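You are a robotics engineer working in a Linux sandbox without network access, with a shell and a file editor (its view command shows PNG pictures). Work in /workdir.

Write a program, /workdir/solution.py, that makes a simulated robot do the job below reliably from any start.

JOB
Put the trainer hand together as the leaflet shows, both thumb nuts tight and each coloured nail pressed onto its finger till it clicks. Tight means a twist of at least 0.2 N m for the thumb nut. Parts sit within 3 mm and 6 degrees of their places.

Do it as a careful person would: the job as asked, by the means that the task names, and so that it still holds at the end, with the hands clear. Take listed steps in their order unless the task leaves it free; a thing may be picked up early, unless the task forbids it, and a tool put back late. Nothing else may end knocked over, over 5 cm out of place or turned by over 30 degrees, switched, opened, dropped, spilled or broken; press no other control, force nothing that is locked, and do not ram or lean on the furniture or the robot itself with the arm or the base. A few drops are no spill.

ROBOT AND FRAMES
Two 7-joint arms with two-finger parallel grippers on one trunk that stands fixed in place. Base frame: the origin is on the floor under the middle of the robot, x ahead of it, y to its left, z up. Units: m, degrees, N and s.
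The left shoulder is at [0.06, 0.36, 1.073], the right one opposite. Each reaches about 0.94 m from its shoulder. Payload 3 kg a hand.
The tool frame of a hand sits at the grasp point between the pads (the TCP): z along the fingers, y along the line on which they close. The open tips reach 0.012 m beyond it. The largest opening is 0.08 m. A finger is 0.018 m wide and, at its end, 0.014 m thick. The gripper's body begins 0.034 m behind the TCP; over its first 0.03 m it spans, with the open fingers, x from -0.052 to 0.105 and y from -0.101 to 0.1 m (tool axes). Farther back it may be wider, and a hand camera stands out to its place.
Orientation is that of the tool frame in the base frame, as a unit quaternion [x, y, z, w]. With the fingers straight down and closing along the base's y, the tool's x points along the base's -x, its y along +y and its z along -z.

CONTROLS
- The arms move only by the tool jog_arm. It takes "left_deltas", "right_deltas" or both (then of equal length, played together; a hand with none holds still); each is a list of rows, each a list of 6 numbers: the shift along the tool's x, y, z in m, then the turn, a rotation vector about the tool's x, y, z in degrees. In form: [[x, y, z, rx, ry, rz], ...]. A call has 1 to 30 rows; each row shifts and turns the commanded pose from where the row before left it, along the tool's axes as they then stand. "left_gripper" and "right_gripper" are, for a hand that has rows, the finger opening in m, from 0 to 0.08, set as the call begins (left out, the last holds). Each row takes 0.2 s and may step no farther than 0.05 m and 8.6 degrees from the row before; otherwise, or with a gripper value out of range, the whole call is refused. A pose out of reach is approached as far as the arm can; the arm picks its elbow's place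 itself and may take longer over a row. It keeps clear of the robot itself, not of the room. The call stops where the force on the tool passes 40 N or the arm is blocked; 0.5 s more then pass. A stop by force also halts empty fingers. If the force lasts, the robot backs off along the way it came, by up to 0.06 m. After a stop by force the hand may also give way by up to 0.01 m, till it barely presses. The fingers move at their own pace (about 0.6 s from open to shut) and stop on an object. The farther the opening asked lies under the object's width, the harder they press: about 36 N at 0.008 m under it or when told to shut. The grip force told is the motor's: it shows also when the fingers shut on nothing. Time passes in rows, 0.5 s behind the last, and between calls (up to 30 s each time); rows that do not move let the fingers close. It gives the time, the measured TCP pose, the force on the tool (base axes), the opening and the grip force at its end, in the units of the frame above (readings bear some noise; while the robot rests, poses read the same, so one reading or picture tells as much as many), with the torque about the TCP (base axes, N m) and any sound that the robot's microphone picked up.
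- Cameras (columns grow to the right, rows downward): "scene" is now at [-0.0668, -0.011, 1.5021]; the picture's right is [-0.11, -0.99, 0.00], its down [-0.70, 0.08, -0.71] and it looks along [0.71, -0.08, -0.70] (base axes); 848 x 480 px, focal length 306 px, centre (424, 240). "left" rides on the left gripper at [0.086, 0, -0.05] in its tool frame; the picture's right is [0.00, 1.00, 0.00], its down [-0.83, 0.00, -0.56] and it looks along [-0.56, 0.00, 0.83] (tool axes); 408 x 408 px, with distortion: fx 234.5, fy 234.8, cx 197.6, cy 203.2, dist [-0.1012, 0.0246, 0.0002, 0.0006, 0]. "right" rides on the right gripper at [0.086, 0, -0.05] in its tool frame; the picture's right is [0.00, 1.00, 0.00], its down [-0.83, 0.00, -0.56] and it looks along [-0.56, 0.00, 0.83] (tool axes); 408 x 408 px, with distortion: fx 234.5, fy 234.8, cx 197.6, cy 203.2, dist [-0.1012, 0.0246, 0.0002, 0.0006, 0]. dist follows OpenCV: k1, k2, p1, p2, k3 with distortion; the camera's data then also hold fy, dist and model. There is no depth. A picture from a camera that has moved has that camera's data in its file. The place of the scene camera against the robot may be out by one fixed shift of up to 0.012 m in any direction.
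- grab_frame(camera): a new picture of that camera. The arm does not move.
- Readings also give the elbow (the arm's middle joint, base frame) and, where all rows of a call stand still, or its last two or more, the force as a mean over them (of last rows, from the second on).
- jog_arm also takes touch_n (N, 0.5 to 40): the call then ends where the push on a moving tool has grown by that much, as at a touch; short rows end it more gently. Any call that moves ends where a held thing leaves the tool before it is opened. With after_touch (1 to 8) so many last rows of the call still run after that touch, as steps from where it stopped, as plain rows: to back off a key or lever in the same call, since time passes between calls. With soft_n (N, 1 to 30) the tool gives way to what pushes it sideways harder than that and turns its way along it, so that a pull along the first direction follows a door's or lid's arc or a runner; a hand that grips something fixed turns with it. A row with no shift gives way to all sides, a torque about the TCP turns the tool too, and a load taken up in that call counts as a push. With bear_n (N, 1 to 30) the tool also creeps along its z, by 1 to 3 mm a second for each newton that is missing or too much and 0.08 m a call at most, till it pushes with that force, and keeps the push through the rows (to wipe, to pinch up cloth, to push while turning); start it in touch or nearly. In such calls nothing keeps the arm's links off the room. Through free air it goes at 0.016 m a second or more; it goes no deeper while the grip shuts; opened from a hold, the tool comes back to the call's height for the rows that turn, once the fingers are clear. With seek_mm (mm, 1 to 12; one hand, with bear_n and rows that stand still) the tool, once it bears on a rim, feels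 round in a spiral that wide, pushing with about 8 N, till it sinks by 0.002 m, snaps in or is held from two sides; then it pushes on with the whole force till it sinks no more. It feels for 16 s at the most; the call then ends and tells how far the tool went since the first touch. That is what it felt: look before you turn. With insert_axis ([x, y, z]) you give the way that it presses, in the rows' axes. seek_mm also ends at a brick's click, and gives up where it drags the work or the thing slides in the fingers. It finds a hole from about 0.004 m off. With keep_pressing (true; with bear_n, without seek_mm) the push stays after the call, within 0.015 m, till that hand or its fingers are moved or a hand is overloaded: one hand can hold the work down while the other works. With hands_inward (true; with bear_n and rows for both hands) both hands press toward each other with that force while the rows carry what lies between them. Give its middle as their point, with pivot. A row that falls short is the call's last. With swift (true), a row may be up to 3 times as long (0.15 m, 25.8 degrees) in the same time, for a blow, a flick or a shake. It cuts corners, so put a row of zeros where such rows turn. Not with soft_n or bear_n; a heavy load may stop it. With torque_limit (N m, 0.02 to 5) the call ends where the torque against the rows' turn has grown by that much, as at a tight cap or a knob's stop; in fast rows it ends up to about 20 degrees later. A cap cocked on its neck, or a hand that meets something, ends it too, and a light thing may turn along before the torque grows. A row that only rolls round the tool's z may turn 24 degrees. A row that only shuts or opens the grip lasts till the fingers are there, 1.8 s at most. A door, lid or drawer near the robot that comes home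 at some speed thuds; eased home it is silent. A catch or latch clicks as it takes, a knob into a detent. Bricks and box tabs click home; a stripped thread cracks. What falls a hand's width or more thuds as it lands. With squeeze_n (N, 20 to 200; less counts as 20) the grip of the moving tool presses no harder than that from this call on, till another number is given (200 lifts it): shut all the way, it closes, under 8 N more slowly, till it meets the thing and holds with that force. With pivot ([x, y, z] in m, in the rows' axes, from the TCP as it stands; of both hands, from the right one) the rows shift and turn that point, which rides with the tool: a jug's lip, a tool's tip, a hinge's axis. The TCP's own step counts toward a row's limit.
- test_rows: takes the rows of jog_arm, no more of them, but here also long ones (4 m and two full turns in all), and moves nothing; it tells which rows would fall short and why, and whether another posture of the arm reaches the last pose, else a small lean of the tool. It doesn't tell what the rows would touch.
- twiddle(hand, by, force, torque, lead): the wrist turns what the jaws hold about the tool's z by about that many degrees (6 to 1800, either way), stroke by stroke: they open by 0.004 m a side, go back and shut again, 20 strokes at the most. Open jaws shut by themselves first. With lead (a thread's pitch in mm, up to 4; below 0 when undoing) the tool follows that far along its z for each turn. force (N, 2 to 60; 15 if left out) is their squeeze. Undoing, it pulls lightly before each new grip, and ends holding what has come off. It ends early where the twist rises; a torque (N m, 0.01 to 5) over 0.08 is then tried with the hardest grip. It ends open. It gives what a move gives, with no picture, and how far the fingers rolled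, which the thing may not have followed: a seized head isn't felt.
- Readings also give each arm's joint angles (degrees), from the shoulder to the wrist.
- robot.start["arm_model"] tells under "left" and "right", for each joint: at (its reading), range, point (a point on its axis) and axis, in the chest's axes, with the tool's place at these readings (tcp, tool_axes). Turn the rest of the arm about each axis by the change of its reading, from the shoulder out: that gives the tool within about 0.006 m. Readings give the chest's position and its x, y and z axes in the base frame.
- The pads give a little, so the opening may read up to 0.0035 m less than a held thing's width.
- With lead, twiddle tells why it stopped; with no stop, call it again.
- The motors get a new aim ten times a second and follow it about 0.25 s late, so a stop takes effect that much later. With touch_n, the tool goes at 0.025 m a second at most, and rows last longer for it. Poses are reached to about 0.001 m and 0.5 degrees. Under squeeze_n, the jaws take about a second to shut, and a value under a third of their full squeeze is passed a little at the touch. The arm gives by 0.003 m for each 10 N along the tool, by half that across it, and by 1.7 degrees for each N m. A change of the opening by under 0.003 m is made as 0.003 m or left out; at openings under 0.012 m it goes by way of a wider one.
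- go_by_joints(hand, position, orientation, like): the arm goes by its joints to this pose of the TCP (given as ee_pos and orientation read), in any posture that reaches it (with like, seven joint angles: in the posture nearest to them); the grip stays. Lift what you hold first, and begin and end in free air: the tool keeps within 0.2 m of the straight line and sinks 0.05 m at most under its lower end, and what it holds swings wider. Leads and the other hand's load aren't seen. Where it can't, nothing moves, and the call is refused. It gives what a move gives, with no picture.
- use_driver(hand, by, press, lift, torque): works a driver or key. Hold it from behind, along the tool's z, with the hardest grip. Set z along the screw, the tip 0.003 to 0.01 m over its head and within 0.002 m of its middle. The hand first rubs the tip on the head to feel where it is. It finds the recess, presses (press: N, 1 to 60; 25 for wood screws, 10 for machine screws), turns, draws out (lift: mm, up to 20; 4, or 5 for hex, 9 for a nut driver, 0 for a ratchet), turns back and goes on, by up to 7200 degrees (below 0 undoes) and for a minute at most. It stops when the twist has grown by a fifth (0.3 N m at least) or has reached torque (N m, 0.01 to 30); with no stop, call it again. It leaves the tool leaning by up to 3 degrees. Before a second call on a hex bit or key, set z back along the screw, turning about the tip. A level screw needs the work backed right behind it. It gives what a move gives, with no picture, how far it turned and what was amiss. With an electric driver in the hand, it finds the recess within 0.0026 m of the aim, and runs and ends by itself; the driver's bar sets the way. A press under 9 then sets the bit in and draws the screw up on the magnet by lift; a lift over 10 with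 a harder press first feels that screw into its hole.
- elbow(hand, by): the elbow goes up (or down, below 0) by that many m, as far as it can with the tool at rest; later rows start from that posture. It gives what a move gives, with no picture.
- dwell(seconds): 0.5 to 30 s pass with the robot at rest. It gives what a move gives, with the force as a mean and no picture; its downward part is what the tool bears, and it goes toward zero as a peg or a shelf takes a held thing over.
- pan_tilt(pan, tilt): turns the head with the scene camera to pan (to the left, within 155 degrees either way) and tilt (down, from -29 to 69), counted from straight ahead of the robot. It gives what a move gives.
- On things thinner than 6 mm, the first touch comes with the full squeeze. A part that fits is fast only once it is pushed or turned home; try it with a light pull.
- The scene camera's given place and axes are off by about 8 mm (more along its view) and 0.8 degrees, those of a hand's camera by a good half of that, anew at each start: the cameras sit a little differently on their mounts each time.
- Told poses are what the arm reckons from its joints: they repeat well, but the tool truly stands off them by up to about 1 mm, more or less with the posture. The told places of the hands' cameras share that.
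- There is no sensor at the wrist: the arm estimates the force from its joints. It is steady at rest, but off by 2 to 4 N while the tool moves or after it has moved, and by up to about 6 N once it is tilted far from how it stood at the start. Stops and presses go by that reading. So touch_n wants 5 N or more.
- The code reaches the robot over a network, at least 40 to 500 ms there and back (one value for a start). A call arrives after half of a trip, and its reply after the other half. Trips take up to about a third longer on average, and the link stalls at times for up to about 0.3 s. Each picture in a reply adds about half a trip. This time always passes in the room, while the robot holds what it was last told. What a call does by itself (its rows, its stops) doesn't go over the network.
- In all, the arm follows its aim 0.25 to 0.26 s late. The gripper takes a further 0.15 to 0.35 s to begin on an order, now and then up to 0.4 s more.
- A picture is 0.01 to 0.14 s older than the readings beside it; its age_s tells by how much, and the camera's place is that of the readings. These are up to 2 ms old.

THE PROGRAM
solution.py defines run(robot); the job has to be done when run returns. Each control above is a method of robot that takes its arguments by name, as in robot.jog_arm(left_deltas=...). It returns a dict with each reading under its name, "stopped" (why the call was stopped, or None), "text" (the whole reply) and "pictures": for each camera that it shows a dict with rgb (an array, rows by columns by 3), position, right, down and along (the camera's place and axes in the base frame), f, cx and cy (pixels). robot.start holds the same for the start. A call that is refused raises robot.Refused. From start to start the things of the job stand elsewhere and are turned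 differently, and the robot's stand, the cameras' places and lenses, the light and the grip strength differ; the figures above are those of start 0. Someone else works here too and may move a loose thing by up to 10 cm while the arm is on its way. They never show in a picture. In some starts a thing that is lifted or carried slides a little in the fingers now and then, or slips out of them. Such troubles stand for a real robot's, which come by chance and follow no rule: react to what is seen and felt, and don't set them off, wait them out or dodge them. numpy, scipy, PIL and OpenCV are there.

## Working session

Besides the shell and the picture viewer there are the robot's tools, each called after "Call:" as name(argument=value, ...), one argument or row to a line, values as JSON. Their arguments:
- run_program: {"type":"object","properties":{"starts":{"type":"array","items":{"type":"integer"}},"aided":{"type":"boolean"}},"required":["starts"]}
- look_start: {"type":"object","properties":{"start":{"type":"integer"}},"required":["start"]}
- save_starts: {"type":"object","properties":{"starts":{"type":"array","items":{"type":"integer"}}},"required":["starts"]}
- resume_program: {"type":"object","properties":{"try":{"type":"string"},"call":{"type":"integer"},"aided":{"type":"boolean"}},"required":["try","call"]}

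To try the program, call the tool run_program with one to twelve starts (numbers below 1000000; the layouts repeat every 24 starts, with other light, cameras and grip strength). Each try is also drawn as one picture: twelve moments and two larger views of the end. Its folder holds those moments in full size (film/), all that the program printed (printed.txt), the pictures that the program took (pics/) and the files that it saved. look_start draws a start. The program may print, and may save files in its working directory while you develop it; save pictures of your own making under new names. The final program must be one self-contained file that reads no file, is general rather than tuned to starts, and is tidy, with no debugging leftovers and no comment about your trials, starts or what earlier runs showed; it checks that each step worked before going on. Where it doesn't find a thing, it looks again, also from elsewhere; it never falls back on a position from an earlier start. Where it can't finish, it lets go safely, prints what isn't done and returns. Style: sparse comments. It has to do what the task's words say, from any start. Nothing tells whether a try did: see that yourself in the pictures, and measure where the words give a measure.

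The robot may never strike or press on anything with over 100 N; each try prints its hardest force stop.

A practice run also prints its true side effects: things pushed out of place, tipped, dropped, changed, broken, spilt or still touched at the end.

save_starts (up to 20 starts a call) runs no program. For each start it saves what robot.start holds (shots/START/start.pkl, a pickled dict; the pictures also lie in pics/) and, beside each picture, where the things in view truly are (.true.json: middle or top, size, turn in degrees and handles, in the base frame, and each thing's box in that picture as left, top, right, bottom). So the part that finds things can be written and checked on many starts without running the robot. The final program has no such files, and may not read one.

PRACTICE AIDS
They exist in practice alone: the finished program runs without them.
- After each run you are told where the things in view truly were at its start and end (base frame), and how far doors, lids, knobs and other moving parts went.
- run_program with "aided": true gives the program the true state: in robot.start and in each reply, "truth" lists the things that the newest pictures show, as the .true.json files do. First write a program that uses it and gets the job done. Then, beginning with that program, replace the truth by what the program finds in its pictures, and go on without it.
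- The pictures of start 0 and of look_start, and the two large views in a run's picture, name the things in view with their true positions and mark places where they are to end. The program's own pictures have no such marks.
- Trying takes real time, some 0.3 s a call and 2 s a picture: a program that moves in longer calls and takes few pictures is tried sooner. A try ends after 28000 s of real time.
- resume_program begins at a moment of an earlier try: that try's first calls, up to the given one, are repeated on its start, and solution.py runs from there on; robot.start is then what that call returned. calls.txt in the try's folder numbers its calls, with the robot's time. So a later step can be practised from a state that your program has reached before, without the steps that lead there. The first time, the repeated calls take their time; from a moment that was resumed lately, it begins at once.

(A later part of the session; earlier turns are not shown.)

```bash
cd /workdir && ls && ls src dev && wc -l src/*.py && cat mk.sh && cat src/00_head.py src/10_shapes.py src/12_parts.py
```

```text
__pycache__
dev
mk.sh
pics
runs
shots
solution.py
src
start0
tab.py
tmp
dev:
c1.py
e1.py
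e10.py
e11.py
e2.py
e3.py
e4.py
e5.py
e6.py
e7.py
e8.py
e9.py
geo.py
lib0.py
m1.py
m2.py
m3.py
m4.py
mont.py
off.py
poses5.pkl
shapes_fit.py
t1.py
t10.py
t2.py
t3.py
t4.py
t5.py
t6.py
t7.py
t8.py
t9.py
v5.pkl
xlib.py

src:
00_head.py
10_shapes.py
12_parts.py
20_vision.py
30_search.py
32_scene.py
40_arm.py
50_plan.py
   79 src/00_head.py
   69 src/10_shapes.py
  100 src/12_parts.py
  303 src/20_vision.py
  111 src/30_search.py
  109 src/32_scene.py
  123 src/40_arm.py
  290 src/50_plan.py
 1184 total
#!/bin/bash
# mk.sh [dev files...] : build solution.py
cd /workdir; cat src/*.py "$@" > solution.py; python3 -m py_compile solution.py && wc -l solution.py
"""Assembles the trainer hand: cushion, palm, fingers, back, cuff, thumb nuts, nails."""
import functools
import itertools

import cv2
import numpy as np
from scipy import ndimage
from scipy.optimize import linear_sum_assignment
from scipy.spatial import ConvexHull
from scipy.spatial.transform import Rotation

MM = 0.001
X, Y, Z = np.eye(3)


# ---------------------------------------------------------------- poses

def pose(at=(0, 0, 0), rot=None):
    T = np.eye(4)
    T[:3, 3] = at
    if rot is not None:
        T[:3, :3] = rot
    return T


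def turn(axis, degrees):
    return pose(rot=Rotation.from_rotvec(np.radians(degrees) * np.asarray(axis, float)).as_matrix())


def inv(T):
    return pose(-T[:3, :3].T @ T[:3, 3], T[:3, :3].T)


def put(T, points):
    return np.asarray(points) @ T[:3, :3].T + T[:3, 3]


def exp(d):
    return pose(d[:3], Rotation.from_rotvec(d[3:]).as_matrix())


def log(T):
    return np.r_[T[:3, 3], Rotation.from_matrix(T[:3, :3]).as_rotvec()]


def apart(A, B):
    """Distance in m and angle in degrees between two poses."""
    d = log(inv(A) @ B)
    return np.linalg.norm(d[:3]), np.degrees(np.linalg.norm(d[3:]))


def unit(v):
    return v / max(np.linalg.norm(v), 1e-12)


def heading(v):
    return np.degrees(np.arctan2(v[..., 1], v[..., 0]))


def wrap(degrees):
    return (degrees + 180) % 360 - 180


def raised(T, dz):
    return pose((0, 0, dz)) @ T


def flat(x, y, z, yaw=0):
    """A level pose, given in mm and degrees."""
    return pose(np.array([x, y, z]) * MM) @ turn(Z, yaw)


def about(point, T):
    return pose(point) @ T @ pose(-np.asarray(point))


def sigmas(mm, degrees):
    return np.r_[np.ones(3) * np.asarray(mm) * MM, np.radians(np.ones(3) * np.asarray(degrees))]


# ---------------------------------------------------------------- shapes (unions of convex pieces, sizes in mm)

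def circle(r, at=(0, 0), n=24):
    a = np.arange(n) * 2 * np.pi / n
    return np.c_[at[0] + r * np.cos(a), at[1] + r * np.sin(a)]


def oblong(x0, x1, y0, y1):
    return np.array([[x0, y0], [x1, y0], [x1, y1], [x0, y1]], float)


def prism(outline, z0, z1, corner=0.0, bevel=0.0):
    """A convex counter-clockwise outline, extruded, with rounded corners and bevelled edges."""
    outline = np.asarray(outline, float)
    rings = []
    steps = [(bevel, 0), (0.3 * bevel, 0.3 * bevel), (0, bevel)] if bevel else [(0, 0)]
    for inset, rise in steps:
        ring = outline
        if corner:
            ring = []
            for a, b, c in zip(np.roll(outline, 1, 0), outline, np.roll(outline, -1, 0)):
                m, n = (unit(np.array([e[1], -e[0]])) for e in (b - a, c - b))
                centre = b - corner * (m + n) / (1 + m @ n)
                ring += [centre + (corner - inset) * unit(m + (n - m) * t) for t in np.linspace(0, 1, 5)]
        rings += [np.c_[ring, np.full(len(ring), z)] for z in (z0 + rise, z1 - rise)]
    return np.vstack(rings)


def box(x0, x1, y0, y1, z0, z1):
    return prism(oblong(x0, x1, y0, y1), z0, z1)


class Solid:
    """A convex piece, as corners and as half-spaces."""

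    def __init__(self, corners):
        self.corners = np.asarray(corners) * MM
        planes = np.unique(ConvexHull(self.corners).equations.round(6), axis=0)
        self.normals, self.offsets = planes[:, :3], -planes[:, 3]
        self.centre = (self.corners.min(0) + self.corners.max(0)) / 2
        self.radius = np.linalg.norm(self.corners - self.centre, axis=1).max()

    def pierce(self, origins, directions, grown=0.0):
        """Where rays enter and leave; they miss where the first lies behind the second."""
        room = self.offsets + grown - origins @ self.normals.T
        rate = np.atleast_2d(directions) @ self.normals.T
        rate = np.where(np.abs(rate) < 1e-9, 1e-9, rate)
        t = room / rate
        return np.where(rate < 0, t, -np.inf).max(1), np.where(rate > 0, t, np.inf).min(1)


class Shape:
    """pieces show the part's colour, extras don't.

    holes are (x, y, z, radius, facing), with a negative radius for the rim of a coloured face. pinches are
    (x, y, z, closing direction, width, cost). rests are the turns about x in which the part can lie.
    """

    def __init__(self, colour, pieces, holes=(), extras=(), pinches=(), rests=(0, 180), spins=(0,)):
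        self.colour, self.pinches, self.rests, self.spins = colour, pinches, rests, spins
        self.pieces = [Solid(p) for p in pieces]
        self.extras = [Solid(p) for p in extras]
        self.solids = self.pieces + self.extras
        self.holes = [(np.array(h[:3]) * MM, h[3] * MM, h[4]) for h in holes]
        self.points = np.vstack([p.corners for p in self.pieces])
        self.corners = np.vstack([p.corners for p in self.solids])
        self.centre = (self.points.min(0) + self.points.max(0)) / 2
        self.radius = np.linalg.norm(self.corners - self.centre, axis=1).max()


# ---------------------------------------------------------------- the kit
# Frames: base and plates at the front stud with y toward the wrist, fingers at the eye and nails at the socket
# with x toward the tip; z = 0 is the underside.

STUD_GAP = 56
STUD_TOPS = (69, 74)
CUSHION_Z, PALM_Z, FINGER_Z, BACK_Z, BACK_TOP = 14, 23.7, 33.8, 45, 55.5
PEG_FROM_TIP, BED_Z, THREAD = 14.2, 10.4, 6.5

# The leaflet: pin, heading, length, half width and nail of each finger.
DIGITS = {'thumb': ((-45.6, 3.6), -151, 68, 10.3, 'purple'),
          'little finger': ((33, -32), -69, 66, 8.85, 'blue'),
          'middle finger': ((-11, -32), -97, 96, 8.85, 'teal'),
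          'index finger': ((-33, -32), -111, 82, 8.85, 'red'),
          'ring finger': ((11, -32), -83, 82, 8.85, 'yellow')}
ANY_SIDE = (0, 90, 180, -90)


def rod(x, y, radius, z0, z1):
    return prism(circle(radius, (x, y), 12), z0, z1)


def base_shape():
    cradles = []
    for pin, angle, length, half, _ in DIGITS.values():
        T, w = pose((*pin, 0)) @ turn(Z, angle) @ pose((length - 18, 0, 0)), half + 3.45
        walls = [(-w, w, 33.2), (-w, 2.35 - w, 40), (w - 2.35, w, 40)]
        cradles += [put(T, box(-4.6, 4.6, y0, y1, CUSHION_Z, top)) for y0, y1, top in walls]
    studs = [rod(0, y, 2.9, CUSHION_Z, top) for y, top in zip((0, STUD_GAP), STUD_TOPS)]
    return Shape('cradle', cradles, extras=[box(-112, 88, -142, 78, 0, CUSHION_Z)] + studs, rests=(0,))


def board_shape(rails, stands=()):
    extras = [box(-122, 122, y - 2.5, y + 2.5, 8, 15) for y in rails] + [box(x - 4, x + 4, -88, -70, 8, 20) for x in stands]
    return Shape('board', [box(-134, 134, -114.5, 114.5, 0, 8)], extras=extras, rests=(0,))


def plate(height, bevel):
    return [prism(oblong(-26.1, 26.1, 10, 74), 0, height, 7.8, bevel),
            prism([(-26.1, 38), (-54.3, 5), (-38, -39.7), (39.8, -39.7), (43, -2.2), (26.1, 38)], 0, height, 7.8, bevel)]


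def stud_holes(height):
    return [(0, y, z, 3.45, facing) for y in (0, STUD_GAP) for z, facing in ((height, 1), (0, -1))]


def wrist_pinches(z):
    return [(0, y, z, X, 52.2, cost) for y, cost in ((47, 3), (52, 0), (57, 0), (62, 0.6), (68, 4))]


def palm_shape():
    block = [prism(oblong(-25.3, 25.3, 10, 73), 8, 21.2, 3, 1.5),
             prism([(-25.3, 36), (-31.4, 10), (-31.4, -19), (39.1, -19), (39.1, -5), (25.3, 36)], 8, 21.2, 3, 1.5)]
    pins = [rod(*d[0], 2.5, 10, 19.5) for d in DIGITS.values()]
    return Shape('skin', plate(10.2, 2.4) + block, stud_holes(21.2), pins, wrist_pinches(7.5))


def finger_shape(length, half):
    bed = np.vstack([prism(oblong(20, length - 3.5, -half, half), 0, BED_Z, 4.5, 4.4),
                     prism(oblong(20, length, 3.6 - half, half - 3.6), 1.65, BED_Z, 2.6, 2.5)])
    pieces = [prism(circle(7.5), 0, 10.5), box(0, 16, -5.1, 5.1, 0, 10.5), bed,
              prism(oblong(11.9, length - 22.3, -half, half), 0, 13.7, 4.5, 4.4)]
    peg, middle = length - PEG_FROM_TIP, length / 2 - 2
    holes = [(0, 0, 10.5, 3.2, 1), (0, 0, 0, 3.2, -1), (peg, 0, 11.6, 2.1, 1)]
    pinches = [(x, 0, 7.5, Y, 2 * half, abs(x - middle) / 12) for x in middle + np.arange(-21, 29, 7) if 17 < x < length - 14]
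    pinches += [(x, 0, 6.85, Z, 13.7, abs(x - middle) / 12) for x in middle + np.arange(-21, 22, 7) if 17 < x < length - 26]
    return Shape('skin', pieces, holes, [rod(peg, 0, 1.75, BED_Z, 12.8)], pinches, ANY_SIDE)


def cuff_shape():
    pieces = [box(-29.8, 29.8, -14, 14, 16.35, 20.75), box(-29.8, -27.3, -14, 14, 0, 20.75), box(27.3, 29.8, -14, 14, 0, 20.75)]
    pinches = [(0, 0, 12, X, 59.6, 0), (0, 0, 18.55, Y, 28, 3)]
    return Shape('pink', pieces, [(0, 0, 20.75, 3.6, 1), (0, 0, 16.35, 3.6, -1)], (), pinches, ANY_SIDE, (0, 180))


def nut_shape():
    pinches = [(0, 0, 9, turn(Z, angle)[:3, 0], 25.2, 0) for angle in range(0, 180, 15)] + [(0, 0, 7, Z, 14, 1)]
    holes = [(0, 0, 13.5, 3, 1), (0, 0, 13.5, -12.7, 1), (0, 0, 0, 3, -1), (0, 0, 3.8, -12.7, -1)]
    return Shape('brass', [prism(circle(12.85, n=32), 3.8, 13.5)], holes, [rod(0, 0, 7, 0, 3.8)], pinches, (0, 90, 180), range(0, 360, 30))


def nail_shape(colour):
    side = np.c_[[-10.5, -9.5, -7, -3, 6, 11, 15, 18.7, 19.9], [2.7, 5.1, 6.9, 7.5, 7.6, 7.1, 6.0, 3.3, 1.0]]
    rim, middle = np.vstack([side * (1, -1), side[::-1]]), np.array([3.5, 0])
    layers = [np.c_[middle + (rim - middle) * k, np.full(len(rim), z)] for k, z in ((1, 0), (1, 2), (0.87, 3), (0.35, 5))]
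    return Shape(colour, [np.vstack(layers)], [(0, 0, 0, 2.1, -1)], (), [(-8, 0, 1.3, Y, 15, 6), (2, 0, 1.3, Y, 15.2, 0), (12.5, 0, 1.3, Y, 15.2, 6)])


BASE = base_shape()
BOARDS = [board_shape((12.5, 83)), board_shape((12, 43.5), range(-100, 101, 50))]
CUSHION = Shape('plum', [prism(oblong(-28, 28, -36.3, 73.7), 0, 9.2, 5.7, 3.4)], stud_holes(9.2),
                pinches=[(0, y, 4.6, X, 56, abs(y - 24) / 20) for y in (-20, 0, 20, 24, 28, 32, 36, 56)])
PALM = palm_shape()
BACK = Shape('skin', plate(10.05, 3.9), stud_holes(10.05), pinches=wrist_pinches(5))
CUFF = cuff_shape()
NUT = nut_shape()
FINGERS = {(length, half): finger_shape(length, half) for _, _, length, half, _ in DIGITS.values()}
NAILS = {d[4]: nail_shape(d[4]) for d in DIGITS.values()}
```

```bash
cd /workdir && cat src/20_vision.py src/30_search.py
```

```text
# ---------------------------------------------------------------- pictures

# Direction (degrees), tolerance, least and greatest strength of (log R/G, log B/G).
COLOURS = {
    'skin': (-41, 19, 0.15, 0.62), 'brass': (-76, 16, 0.28, 9), 'cradle': (41, 22, 0.12, 0.42),
    'plum': (29, 16, 0.30, 9), 'pink': (31, 16, 0.33, 9), 'board': (135, 50, 0.045, 0.35),
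    'purple': (63, 15, 0.42, 9), 'blue': (115, 20, 0.40, 9), 'red': (8, 14, 0.50, 9),
    'teal': (178, 24, 0.35, 9), 'yellow': (-84, 13, 0.45, 9)}


def likeness(rgb, colour):
    angle, spread, least, most = COLOURS[colour]
    q = np.log(np.maximum(rgb, 0) + 5)
    u, v = q[..., 0] - q[..., 1], q[..., 2] - q[..., 1]
    strength = np.hypot(u, v)
    off = np.abs(wrap(np.degrees(np.arctan2(v, u)) - angle))
    terms = [(spread - off) / (0.6 * spread), (strength - least) / (0.6 * least), (most - strength) / (0.3 * most)]
    return np.clip(0.5 + np.min(terms, 0), 0, 1)


def tint(rgb, colour):
    if colour == 'board':
        return -rgb.mean(-1) / 2
    a = np.radians(COLOURS[colour][0])
    return np.cos(a) * (rgb[..., 0] - rgb[..., 1]) + np.sin(a) * (rgb[..., 2] - rgb[..., 1])


def sample(image, uv):
    uv = np.asarray(uv, np.float32)
    flat = uv.reshape(-1, uv.shape[-2], 2)
    out = cv2.remap(image, flat, None, cv2.INTER_LINEAR, borderMode=cv2.BORDER_REPLICATE)
    return out.reshape(uv.shape[:-1] + image.shape[2:])


def jaws(gap):
    """Convex pieces of the two gripper fingers in the tool frame."""
    g = gap / MM / 2
    parts = [box(-9.5, 9.5, g, g + 15, -5, 12.5),
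             np.vstack([box(-10, 10, g + 8, g + 16, -5, -5), box(-11, 11, g + 17, g + 26, -22, -22)]),
             box(-11, 11, g + 11, g + 27, -40, -21)]
    return [p * MM * (1, side, 1) for p in parts for side in (1, -1)]


def camera_pose(picture):
    axes = np.stack([picture[k] for k in ('right', 'down', 'along')], 1)
    return pose(picture['position'], Rotation.from_matrix(axes).as_matrix())


class Eye:
    """What has been learnt about one hand camera."""

    def __init__(self, on_tool):
        self.on_tool = on_tool
        self.mount = np.eye(4)
        self.white = np.ones(3, np.float32)


class View:
    def __init__(self, eye, picture, gap):
        self.eye, self.gap, self.raw = eye, gap, picture['rgb']
        self.told = camera_pose(picture)
        self.tool = self.told @ inv(eye.on_tool)
        self.focal = np.array([picture['f'], picture.get('fy', picture['f'])])
        self.middle = np.array([picture['cx'], picture['cy']])
        self.dist = np.array(picture.get('dist', np.zeros(5)), float)
        self.size = np.array(self.raw.shape[1::-1])
        self.refresh()

    def refresh(self):
        self.rgb = self.raw.astype(np.float32) / self.eye.white
        self.maps = {}
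        hidden = np.zeros(self.raw.shape[:2], np.uint8)
        body = box(-25, 22, -100, 100, -50, -35) * MM
        to_camera = inv(self.eye.on_tool @ self.eye.mount)
        for piece in jaws(self.gap) + [body]:
            cv2.fillPoly(hidden, [self.polygon(put(to_camera, piece))], 1)
        hidden = cv2.dilate(hidden, np.ones((5, 5), np.uint8))
        hidden[:3], hidden[-3:], hidden[:, :3], hidden[:, -3:] = 1, 1, 1, 1
        self.open = 1 - hidden.astype(np.float32)

    @property
    def camera(self):
        return self.told @ self.eye.mount

    def pixels(self, P):
        p = P[..., :2] / np.maximum(P[..., 2:], 1e-3)
        x, y = p[..., 0], p[..., 1]
        k1, k2, p1, p2, k3 = self.dist
        r = np.minimum(x * x + y * y, 3.0)
        bent = np.stack([x * k + 2 * p1 * x * y + p2 * (r + 2 * x * x),
                         y * k + p1 * (r + 2 * y * y) + 2 * p2 * x * y], -1)
        return np.clip(bent * self.focal + self.middle, -5000, 5000)

    def project(self, points):
        return self.pixels(put(inv(self.camera), points))

    def polygon(self, P, scale=1):
        ring = P[hull(P)]
        t = np.linspace(0, 1, 6, endpoint=False)[:, None]
        dense = ring[:, None] * (1 - t) + np.roll(ring, -1, 0)[:, None] * t
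        return np.round(self.pixels(dense.reshape(-1, 3)) * scale).astype(np.int32)

    def on_plane(self, uv, z):
        K = np.array([[self.focal[0], 0, self.middle[0]], [0, self.focal[1], self.middle[1]], [0, 0, 1]])
        n = cv2.undistortPoints(np.asarray(uv, float).reshape(-1, 1, 2), K, self.dist).reshape(-1, 2)
        C = self.camera
        rays = np.c_[n, np.ones(len(n))] @ C[:3, :3].T
        return C[:3, 3] + rays * ((z - C[2, 3]) / np.minimum(rays[:, 2], -1e-3))[:, None]

    def shows(self, colour):
        if colour not in self.maps:
            self.maps[colour] = likeness(cv2.GaussianBlur(self.rgb, (0, 0), 0.8), colour).astype(np.float32)
        return self.maps[colour]

    def plan(self, image, xs, ys, z):
        """The image as it falls on a level plane, and where that is in sight."""
        grid = np.stack(np.meshgrid(xs, ys, [z], indexing='ij'), -1)[:, :, 0]
        return sample(image, self.project(grid)), self.sees(grid)

    def sees(self, points):
        P = put(inv(self.camera), points)
        return (sample(self.open, self.pixels(P)) > 0.9) & (P[..., 2] > 0.02)

    def cover(self, things):
        mask = np.zeros(self.raw.shape[:2], np.uint8)
        for solids, T in things:
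            M = inv(self.camera) @ T
            for solid in solids:
                P = put(M, solid.corners)
                if P[:, 2].min() > 0.02:
                    cv2.fillPoly(mask, [self.polygon(P, 8)], 1, shift=3)
        return mask


def hull(P):
    flat = (P[:, :2] / np.maximum(P[:, 2:], 1e-3)).astype(np.float32)
    return cv2.convexHull(flat, returnPoints=False)[:, 0]


def outline(view, shape, M, spacing=2.5):
    """Points of the shape on its silhouette and hole rims, with the direction along the edge."""
    polygons, found = [], []
    for solid in shape.pieces:
        piece = solid.corners
        P = put(M, piece)
        if P[:, 2].min() < 0.004:
            continue
        order = hull(P)
        ring = piece[order]
        flat = P[order, :2] / P[order, 2:] * view.focal
        edge = np.roll(flat, -1, 0) - flat
        length = np.maximum(np.linalg.norm(edge, axis=1), 1e-9)
        start = np.r_[0, np.cumsum(length)]
        s = np.arange(0.5, start[-1], max(spacing, start[-1] / 400))
        i = np.searchsorted(start, s) - 1
        t = ((s - start[i]) / length[i])[:, None]
        along = np.roll(ring, -1, 0) - ring
        normal = np.c_[edge[:, 1], -edge[:, 0]] / length[:, None]
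        polygons.append((normal, (normal * flat).sum(1)))
        found.append((ring[i] + t * along[i], along[i], flat[i] + t * edge[i] + 1.2 * normal[i]))
    points, tangents, rims = [np.zeros((0, 3))], [np.zeros((0, 3))], [np.zeros(0, bool)]
    for k, (p, along, outside) in enumerate(found):
        free = np.ones(len(p), bool)
        for j, (normal, offset) in enumerate(polygons):
            if j != k:
                free &= (outside @ normal.T - offset).max(1) > 0
        points.append(p[free])
        tangents.append(along[free])
        rims.append(np.zeros(free.sum(), bool))
    lens = inv(M)[:3, 3]
    for centre, radius, facing in shape.holes:
        if facing * unit(lens - centre)[2] > 0.35 and put(M, centre)[2] > 0.02:
            ring = np.c_[circle(1, n=20), np.zeros(20)]
            points.append(centre + radius * ring)
            tangents.append(facing * np.cross(Z, ring))
            rims.append(np.ones(20, bool))
    return np.vstack(points), np.vstack(tangents), np.concatenate(rims)


def masked(P, rim, colour, others):
    """Which points (camera frame) lie behind other things, or before things of the same colour."""
    hidden = np.zeros(len(P), bool)
    depth = np.linalg.norm(P, axis=1)
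    rays = P / depth[:, None]
    for shape, M in others:
        lens = inv(M)[:3, 3]
        for solid in shape.solids:
            centre = put(M, solid.centre)
            near = np.flatnonzero(~hidden & (centre @ centre - (rays @ centre) ** 2 < (solid.radius + 0.002) ** 2))
            if len(near):
                alike = shape.colour == colour and solid in shape.pieces
                enter, leave = solid.pierce(lens, rays[near] @ M[:3, :3], 1.2 * MM * alike)
                behind = enter < depth[near] - (5 if alike else 2) * MM
                hidden[near] = (enter < leave) & (leave > 0) & (behind | (alike & ~rim[near]))
    return hidden


def edges(view, shape, M, reach, others):
    """Looks across the predicted outline for the real edge; M takes the shape into the camera frame."""
    points, tangents, rim = outline(view, shape, M)
    P = put(M, points)
    if not len(P):
        return None
    keep = (sample(view.open, view.pixels(P)) > 0.9) & (P[:, 2] > 0.02)
    keep[keep] = ~masked(P[keep], rim[keep], shape.colour, others)
    if not keep.any():
        return None
    points, tangents, rim, P = (a[keep] for a in (points, tangents, rim, P))
    uv, per_mm = view.pixels(P), view.focal[0] * MM / P[:, 2]
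    tangents = tangents / np.maximum(np.linalg.norm(tangents, axis=1), 1e-12)[:, None]
    along = view.pixels(P + 1e-5 * tangents @ M[:3, :3].T) - uv
    normal = np.c_[along[:, 1], -along[:, 0]] / np.maximum(np.linalg.norm(along, axis=1), 1e-12)[:, None]
    span = np.clip(reach * per_mm, 2, 30)[:, None]
    s = np.arange(-np.ceil(span.max()) - 4, np.ceil(span.max()) + 4.01, 0.5)
    line = uv[:, None] + s[:, None] * normal[:, None]
    rgb = sample(view.rgb, line)
    like = ndimage.uniform_filter1d(sample(view.shows(shape.colour), line), 3, 1)
    inner, outer = np.roll(like, 5, 1), np.roll(like, -5, 1)
    light = ndimage.uniform_filter1d(rgb.mean(2), 9, 1) + 15
    slope = -ndimage.gaussian_filter1d(tint(rgb, shape.colour), 1.6, 1, order=1)
    weight = inner * (1 - outer)
    if rim.any():
        slope[rim] = ndimage.gaussian_filter1d(tint(rgb[rim], shape.colour) + rgb[rim].mean(2) / 2, 1.4, 1, order=1) * -1
        weight[rim] = inner[rim] * (np.abs(s) <= np.maximum(2.5 * per_mm[rim, None], 2))
    peak = (slope >= np.roll(slope, 1, 1)) & (slope > np.roll(slope, -1, 1)) & (np.abs(s) <= span)
    peak &= (weight > 0.3) & (slope > np.where(rim, 0.03, 0.008)[:, None] * light)
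    peak &= sample(view.open, line) > 0.9
    merit = peak * np.sqrt(np.abs(slope)) * weight / (1 + (s / (0.8 * span)) ** 2)
    k = np.clip(merit.argmax(1), 1, len(s) - 2)
    i = np.arange(len(k))
    a, b, c = slope[i, k - 1], slope[i, k], slope[i, k + 1]
    shift = s[k] + 0.25 * np.clip((a - c) / np.minimum(a - 2 * b + c, -1e-9), -1, 1)
    hit = merit[i, k] > 0
    return dict(count=len(hit), points=points[hit], normal=normal[hit], rim=rim[hit], span=span[hit, 0],
                grain=np.maximum(0.8, 0.4 * per_mm[hit]), target=(uv + shift[:, None] * normal)[hit])


def misfit(view, M, seen):
    """Edge distances in pixels, and their derivatives by the shape's pose and by the camera's."""
    p, n = seen['points'], seen['normal']
    P = put(M, p)
    uv = view.pixels(P + 1e-6 * np.eye(4, 3)[:, None])
    g = ((uv[:3] - uv[3]) * n).sum(2).T / 1e-6
    local = g @ M[:3, :3]
    return ((uv[3] - seen['target']) * n).sum(1), np.c_[local, np.cross(p, local)], -np.c_[g, np.cross(P, g)]


class Fit:
    """The pose T of a rigid set of shapes, refined on the edges in some views.

    sigma ties it to the prior. A held set is fitted in the tool frame; with mounts, the cameras are fitted too.
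    score is the share of the outline in sight that was found, count the number of its points, holes the rims found.
    """

    def __init__(self, members, T, views, sigma, reaches, others=(), prior=None, held=False, mounts=False):
        self.shape = members[0][0]
        C = pose(self.shape.centre)
        prior = T if prior is None else prior
        eyes = list({id(v.eye): v.eye for v in views}.values()) if mounts else []
        slack = np.zeros((len(views), 6))
        loose = sigmas(0.35, 0.07) * (1 if len(views) > 1 and not held else 0.01)
        ties = 1 / np.concatenate([sigma] + [loose] * len(views) + [sigmas(7, 0.8)] * len(eyes)) ** 2

        def lens(k):
            eye = views[k].eye
            return inv(eye.on_tool @ eye.mount if held else views[k].camera @ exp(slack[k]))

        for reach in reaches:
            seen = []
            for k, view in enumerate(views):
                L = lens(k)
                around = [(s, (inv(view.camera) if held else L) @ P) for s, P in others]
                for i, (shape, offset) in enumerate(members):
                    rest = [(s, L @ T @ P) for j, (s, P) in enumerate(members) if j != i]
                    found = edges(view, shape, L @ T @ offset, reach, around + rest)
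                    if found:
                        found['points'] = put(offset, found['points'])
                        seen.append((k, found))
            for width in (1.2, 0.7, 0.5):
                state = np.concatenate([log(inv(prior @ C) @ T @ C), slack.ravel()] + [log(e.mount) for e in eyes])
                H, g = np.diag(ties), ties * state
                for k, found in seen:
                    r, by_pose, by_camera = misfit(views[k], lens(k) @ T, found)
                    by_pose[:, 3:] -= np.cross(C[:3, 3], by_pose[:, :3])
                    blocks = [0, 1 + k] + ([1 + len(views) + eyes.index(views[k].eye)] if mounts else [])
                    J = np.hstack([by_pose] + [by_camera] * (len(blocks) - 1) + [r[:, None]])
                    w = np.where(found['rim'], 1.2, 0.6) / (found['grain'] * (1 + (r / (width * found['span'])) ** 2)) ** 2
                    bleed = J.T @ (w * ~found['rim'])
                    N = J.T @ (J * w[:, None]) - np.outer(bleed, bleed) / (w @ ~found['rim'] + 1 / 0.3 ** 2)
                    index = (6 * np.array(blocks)[:, None] + np.arange(6)).ravel()
                    H[np.ix_(index, index)] += N[:-1, :-1]
                    g[index] += N[:-1, -1]
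                d = -np.linalg.solve(H, g).reshape(-1, 6)
                T = T @ C @ exp(d[0]) @ inv(C)
                slack += d[1:1 + len(views)]
                for eye, change in zip(eyes, d[1 + len(views):]):
                    eye.mount = eye.mount @ exp(change)
        self.T, self.slack, self.count = T, slack, sum(found['count'] for _, found in seen)
        close = [np.exp(-0.5 * (misfit(views[k], lens(k) @ T, found)[0] / found['grain']) ** 2) for k, found in seen]
        self.score = sum(c.sum() for c in close) / max(self.count, 30)
        self.holes = sum(c[found['rim']].sum() for c, (_, found) in zip(close, seen)) / 20 / len(views)


# ---------------------------------------------------------------- finding things

CELL = 2 * MM
XS, YS = np.arange(0.46, 0.98, CELL), np.arange(-0.68, 0.68, CELL)
ALONE = np.eye(4)


def white_of(view, table):
    """The colour cast, taken from the commonest colour on the table top."""
    image, seen = view.plan(view.raw.astype(np.float32), np.arange(0.6, 0.9, 0.004), np.arange(-0.3, 0.3, 0.004), table)
    q = np.log(image[seen] + 5)
    q -= q[:, 1:2]
    mode = np.median(q, 0)
    for radius in (0.15, 0.08, 0.05, 0.04):
        mode = np.median(q[np.linalg.norm(q - mode, axis=1) < radius], 0)
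    return np.exp(mode).astype(np.float32)


def front_edge(views, table):
    """The table's near edge as a line x = a * y + b: where the grey top gives way to the floor."""
    points = []
    for view in views:
        image, seen = view.plan(view.rgb, XS, YS, table)
        q = np.log(cv2.blur(image, (5, 1)) + 5)
        beyond = seen & (np.hypot(q[..., 0] - q[..., 1], q[..., 2] - q[..., 1]) > 0.22)
        top = ndimage.minimum_filter1d(seen & ~beyond, 9, 0, origin=-4)
        rows, columns = np.nonzero(beyond[:-1] & top[1:] & (XS[:-1, None] < 0.66))
        points.append(np.c_[XS[rows + 1], YS[columns]])
    x, y = np.vstack(points).T
    lines = [(a, b) for a in np.arange(-0.16, 0.161, 0.01) for b in np.arange(0.47, 0.66, 0.002)]
    a, b = max(lines, key=lambda line: (np.abs(line[0] * y + line[1] - x) < 0.003).sum())
    near = np.abs(a * y + b - x) < 0.005
    return np.polyfit(y[near], x[near], 1) if near.sum() > 60 else None


def signs(view, colour, known):
    """1 where the view shows the colour, -1 where it doesn't, 0 where known things of that colour are."""
    taken = view.cover([(shape.pieces, T) for shape, T in known if shape.colour == colour])
    return (2 * view.shows(colour) - 1) * (1 - cv2.dilate(taken, np.ones((3, 3), np.uint8))) * view.open


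def stamp(things, size):
    image = np.zeros((2 * size + 1, 2 * size + 1), np.uint8)
    for shape, T in things:
        for solid in shape.pieces:
            ring = np.round((put(T, solid.corners)[:, 1::-1] / CELL + size) * 8).astype(np.int32)
            cv2.fillConvexPoly(image, cv2.convexHull(ring), 1, shift=3)
    return image


def hunt(members, views, heights, known, count, where, yaws=range(0, 360, 10), margin=4):
    """The likeliest level poses for a set of shapes, matched on plan views at some heights of its origin."""
    middle = members[0][0].centre * (1, 1, 0)
    size = int(max(np.abs(put(T, s.points) - middle).max() for s, T in members) * 1.42 / CELL) + margin + 1
    scores = np.zeros((len(heights), len(yaws), len(XS), len(YS)), np.float32)
    colours = {shape.colour for shape, _ in members}
    for colour in colours:
        alike = [(shape, T) for shape, T in members if shape.colour == colour]
        level = np.mean([put(T, shape.centre)[2] for shape, T in alike])
        maps, kernels = [signs(view, colour, known) for view in views], []
        for yaw in yaws:
            inside = stamp([(shape, turn(Z, yaw) @ pose(-middle) @ T) for shape, T in alike], size)
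            ring = cv2.dilate(inside, np.ones((2 * margin + 1,) * 2, np.uint8)) - cv2.dilate(inside, np.ones((3, 3), np.uint8))
            kernels.append((inside / inside.sum() - 0.6 * ring / ring.sum()).astype(np.float32))
        for k, z in enumerate(heights):
            plans = [view.plan(image, XS, YS, z + level) for view, image in zip(views, maps)]
            shown = sum((1 + image) * seen for image, seen in plans) / np.maximum(2 * sum(seen for _, seen in plans), 2)
            for j, kernel in enumerate(kernels):
                scores[k, j] += cv2.filter2D(shown.astype(np.float32), -1, kernel) / len(colours)
    scores *= where
    found = []
    for _ in range(count):
        k, j, row, column = np.unravel_index(scores.argmax(), scores.shape)
        if scores[k, j, row, column] < 0.08:
            break
        found.append(pose((XS[row], YS[column], heights[k])) @ turn(Z, yaws[j]) @ pose(-middle))
        similar = np.abs(wrap(2.0 * (np.array(yaws) - yaws[j]))) < 70
        scores[:, similar, max(row - 9, 0):row + 10, max(column - 9, 0):column + 10] = 0
    return found


def level_sigmas(T, mm, degrees, tilt):
    return sigmas(mm, tilt + (degrees - tilt) * np.abs(T[2, :3]))


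def examine(shape, centre, yaw, views, others, reaches):
    """The best fit of a part near a place, over the ways in which it can lie."""
    maps = [signs(view, shape.colour, others) for view in views]
    fits = []
    for rest, flip in itertools.product(shape.rests, (0, 90, 180, 270) if shape is NUT else (0, 180)):
        if flip and len(shape.spins) > 1 and rest % 180 == 0:
            continue
        T = pose(centre) @ turn(Z, yaw + flip) @ turn(X, rest) @ pose(-shape.centre)
        fit = Fit([(shape, ALONE)], T, views, level_sigmas(T, 10, 20, 12), reaches, others)
        fit.area = 0
        for view, image in zip(views, maps):
            pixel = put(inv(view.camera) @ fit.T, shape.centre)[2] / view.focal[0] / MM
            fit.area += (image * view.cover([(shape.pieces, fit.T)])).sum() * pixel ** 2 / len(views)
        fit.merit = fit.score + 0.2 * fit.holes + 0.3 * np.log(max(fit.area, 1) / 100) + (0.04 if rest == 0 else 0)
        fit.rest, fit.flip = rest, flip
        fits.append(fit)
    fits.sort(key=lambda fit: -fit.merit)
    fits[0].rivals = fits[1:]
    return fits[0]


def nearest_views(views, point, count=3):
    views = [view for view in views if view.sees(point[None])[0]]
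    return sorted(views, key=lambda view: np.linalg.norm(view.camera[:3, 3] - point))[:count]
```

```bash
cd /workdir && cat src/32_scene.py src/40_arm.py
```

```text
class Part:
    """seat is where it belongs, in the frame of the base; T is where it was last seen."""

    def __init__(self, name, shape, seat):
        self.name, self.shape, self.seat = name, shape, seat
        self.T, self.mounted, self.done, self.tried = None, False, False, []

    @property
    def centre(self):
        return put(self.T, self.shape.centre)

    @property
    def family(self):
        return self.shape.colour, self.shape in FINGERS.values()


def kit():
    """The parts in the leaflet's order."""
    fingers = [Part(name, FINGERS[length, half], flat(*pin, FINGER_Z, angle))
               for name, (pin, angle, length, half, _) in DIGITS.items()]
    nails = [Part(colour + ' nail', NAILS[colour], finger.seat @ flat(length - PEG_FROM_TIP, 0, BED_Z + 0.6))
             for finger, (_, _, length, _, colour) in zip(fingers, DIGITS.values())]
    return [Part('cushion', CUSHION, flat(0, 0, CUSHION_Z)), Part('palm', PALM, flat(0, 0, PALM_Z)), *fingers,
            Part('back', BACK, flat(0, 0, BACK_Z)), Part('cuff', CUFF, flat(0, STUD_GAP, BACK_TOP - 16.35)),
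            Part('front nut', NUT, flat(0, 0, BACK_TOP)), Part('rear nut', NUT, flat(0, STUD_GAP, BACK_TOP + 4.4)), *nails]


class Scene:
    """What is known of the table and the things on it."""

    def __init__(self):
        self.table, self.edge = 0.74, None
        self.base, self.boards, self.parts = None, [], kit()

    def assembly(self):
        return [(BASE, ALONE)] + [(part.shape, part.seat) for part in self.parts if part.mounted]

    def loose(self, *without):
        return [(part.shape, part.T) for part in self.parts if part.T is not None and not part.mounted and part not in without]

    def things(self, *without):
        built = [] if self.base is None else [(shape, self.base @ seat) for shape, seat in self.assembly()]
        return built + self.boards + self.loose(*without)

    def around(self, point, shape, *without):
        return [(s, T) for s, T in self.things(*without) if s.colour != 'board'
                and np.linalg.norm(put(T, s.centre) - point) < s.radius + shape.radius + 0.02]

    def top(self):
        return XS[:, None] > (np.polyval(self.edge, YS) - 0.01 if self.edge is not None else 0.55 + 0 * YS)

    def find_base(self, views, slack=1.0):
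        members = self.assembly()
        fits = [Fit(members, T, views, sigmas((20, 20, 8 * slack), (slack, slack, 10)), (14, 10, 7, 5, 3, 2))
                for T in hunt(members, views, [self.table], [], 4, self.top(), margin=6)]
        best = max(fits, key=lambda fit: fit.score, default=None)
        if best is None or best.score < 0.42:
            return False
        self.base = best.T
        return True

    def find_boards(self, views):
        self.boards = []
        for shape, side in zip(BOARDS, (1, -1)):
            where = self.top() & (side * (YS - self.base[1, 3]) > 0.15)
            for T in hunt([(shape, ALONE)], views, [self.table], [], 1, where, range(-120, -55, 4), 8):
                near = nearest_views(views, T[:3, 3], 4)
                fit = Fit([(shape, ALONE)], T, near, sigmas((20, 20, 0.1), (0.01, 0.01, 10)), (14, 9, 5, 3, 2), self.things())
                self.boards.append((shape, fit.T))
                self.board_score = fit.score

    def weigh(self, part, T, centre, views, *without):
        near = nearest_views(views, centre)
        if near:
            fit = examine(part.shape, centre, heading(T[:3, 0]), near, self.around(centre, part.shape, *without), (9, 6, 4, 2.5, 1.8))
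            if fit.score > 0.3 and fit.area > 60 and self.table - 0.004 < put(fit.T, part.shape.centre)[2] < self.table + 0.1:
                return fit
        return None

    def find_parts(self, views, wanted):
        """Looks for these parts all over the table, large ones first."""
        for part in wanted:
            part.T = None
        for part in sorted(wanted, key=lambda part: -part.shape.radius):
            yaws = [0] if part.shape is NUT else range(0, 360 if part.shape in (PALM, BACK) else 180, 12)
            heights = self.table + np.array([0.002, 0.018, 0.042])
            sites = hunt([(part.shape, ALONE)], views, heights, self.things(), 3, self.top(), yaws)
            fits = [self.weigh(part, T, put(T, part.shape.centre), views) for T in sites]
            best = max(filter(None, fits), key=lambda fit: fit.merit, default=None)
            if best:
                part.T, part.fit = best.T, best
        for family in {part.family for part in wanted}:
            self.tell_apart([part for part in wanted if part.family == family], views)

    def tell_apart(self, parts, views):
        found = [part for part in parts if part.T is not None]
        if len({part.shape for part in parts}) < 2 or not found:
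            return
        fits = [[self.weigh(part, site.T, site.centre, views, site) for site in found] for part in parts]
        for part in parts:
            part.T = None
        self.table_ = np.array([[fit.merit if fit else 0 for fit in row] for row in fits])
        for i, j in zip(*linear_sum_assignment([[-fit.merit if fit else 0 for fit in row] for row in fits])):
            if fits[i][j]:
                parts[i].T, parts[i].fit = fits[i][j].T, fits[i][j]
        if len(parts) > 2: self.tab = self.table_
        else: self.tab2 = self.table_

# ---------------------------------------------------------------- arms

DOWN = pose(rot=np.diag([-1.0, 1, -1]))
STILL = [0.0] * 6


class Trouble(Exception):
    """A step went wrong in a way that a new look and a new try may mend."""


def tilt_of(T):
    """The rotation vector that leans a downward tool into T's direction."""
    z = T[..., :3, 2]
    axis = np.cross(-Z, z)
    size = np.linalg.norm(axis, axis=-1, keepdims=True)
    return axis / np.maximum(size, 1e-12) * np.arctan2(size, -z[..., 2:])


class Arm:
    """at is the measured pose of the tool, aim the commanded one."""

    def __init__(self, robot, side):
        self.robot, self.side = robot, side
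        self.sign = 1 if side == 'left' else -1
        chest = pose(robot.start['chest position'], np.transpose(robot.start['chest axes']))
        self.shoulder = put(chest, robot.start['arm_model'][side]['point'][0])
        self.read(robot.start)
        self.aim, self.settled, self.opening = self.at, 2, self.gap
        self.load = None
        self.eye = Eye(inv(self.at) @ camera_pose(robot.start['pictures'][side]))

    def read(self, reply):
        side = self.side
        self.at = pose(reply[side + '_ee_pos'], Rotation.from_quat(reply[side + '_orientation']).as_matrix())
        self.gap, self.force = reply[side + '_finger_gap'], np.array(reply[side + '_force'])
        self.reply = reply

    def call(self, name, **arguments):
        self.read(getattr(self.robot, name)(**arguments))
        return self.reply['stopped']

    def resync(self):
        self.aim, self.settled = self.at, 0

    def stance(self, T):
        """How far the arm stretches, the tool's yaw, and how far that is from the middle of the wrist's range."""
        z = T[..., :3, 2]
        wrist = T[..., :3, 3] - 0.207 * z - self.shoulder
        along = (wrist * z).sum(-1)
        stretch = np.hypot(along, np.linalg.norm(wrist - along[..., None] * z, axis=-1) - 0.088)
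        middle = heading(wrist) - 45 * self.sign
        x = T[..., :3, 0]
        upright = x + (z - Z) * (x[..., 2:] / np.maximum(1 - z[..., 2:], 1e-6))
        twist = wrap(heading(-upright) - middle)
        return stretch, middle + twist, np.abs(twist)

    def reaches(self, T, spare=0.0):
        stretch, _, twist = self.stance(T)
        return (stretch < 0.706 - spare) & (twist < 150)

    def between(self, A, B, step, degrees=8.0):
        """Poses from A to B that turn the wrist the way round that its range allows."""
        a, b = (np.r_[T[:3, 3], tilt_of(T), self.stance(T)[1]] for T in (A, B))
        angle = np.hypot(b[6] - a[6], np.degrees(np.linalg.norm(b[3:6] - a[3:6])))
        angle *= 1 + 0.4 * max(np.linalg.norm(a[3:6]), np.linalg.norm(b[3:6]))
        count = max(1, int(np.ceil(max(np.linalg.norm(b[:3] - a[:3]) / step, angle / degrees))))
        return [exp(s[:6]) @ turn(Z, s[6]) @ DOWN for s in np.linspace(a, b, count + 1)[1:]]

    def rows(self, goals, step):
        rows, T = [], self.aim
        for goal in goals:
            if rows:
                rows.append(STILL)
            for P in self.between(T, goal, step):
                d = log(inv(T) @ P)
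                rows.append([float(v) for v in np.r_[d[:3], np.degrees(d[3:])]])
                T = P
        return rows

    def jog(self, rows, opening=None, **options):
        if opening is not None:
            self.opening = options[self.side + '_gripper'] = float(np.clip(opening, 0, 0.08))
        stopped = self.call('jog_arm', **{self.side + '_deltas': rows}, **options)
        for row in rows:
            self.aim = self.aim @ exp(np.r_[row[:3], np.radians(row[3:])])
        if stopped or 'bear_n' in options:
            self.resync()
        if self.load and (self.gap < self.load.width - 0.005 or 'left the tool' in (stopped or '')):
            self.load = None
            raise Trouble('the part slipped out of the grip')
        return stopped

    def go(self, *goals, step=0.045, opening=None, **options):
        """Moves through the goals; tells why it was stopped, if it was."""
        rows = self.rows(goals, step)
        for first in range(0, len(rows), 30):
            stopped = self.jog(rows[first:first + 30], opening, **options)
            if stopped:
                return stopped
        return None

    def fly(self, *goals, **options):
        """A move that ends in free air, where the measured pose also tells where the commanded one is."""
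        stopped = self.go(*goals, **options)
        distance, angle = apart(self.aim, self.at)
        if stopped or distance > 0.006 or angle > 4:
            self.resync()
            raise Trouble(f'the {self.side} arm did not get there: {stopped or "it fell short"}')
        self.settled += 1
        self.aim = self.aim @ exp(log(inv(self.aim) @ self.at) / min(self.settled, 8))

    def set_jaws(self, opening):
        return self.jog([STILL], opening)

    def look(self):
        return View(self.eye, self.robot.grab_frame(camera=self.side)['pictures'][self.side], self.gap)

    def facing(self, rotation, target, distance, sideways=0.0):
        """The tool pose of this rotation whose camera sees the target from that distance, clear of the jaws."""
        lens = self.eye.on_tool @ self.eye.mount
        ray = unit(np.array([np.tan(np.radians(sideways)), -0.1, 1]))
        return pose(target - rotation[:3, :3] @ put(lens, distance * ray), rotation[:3, :3])
```

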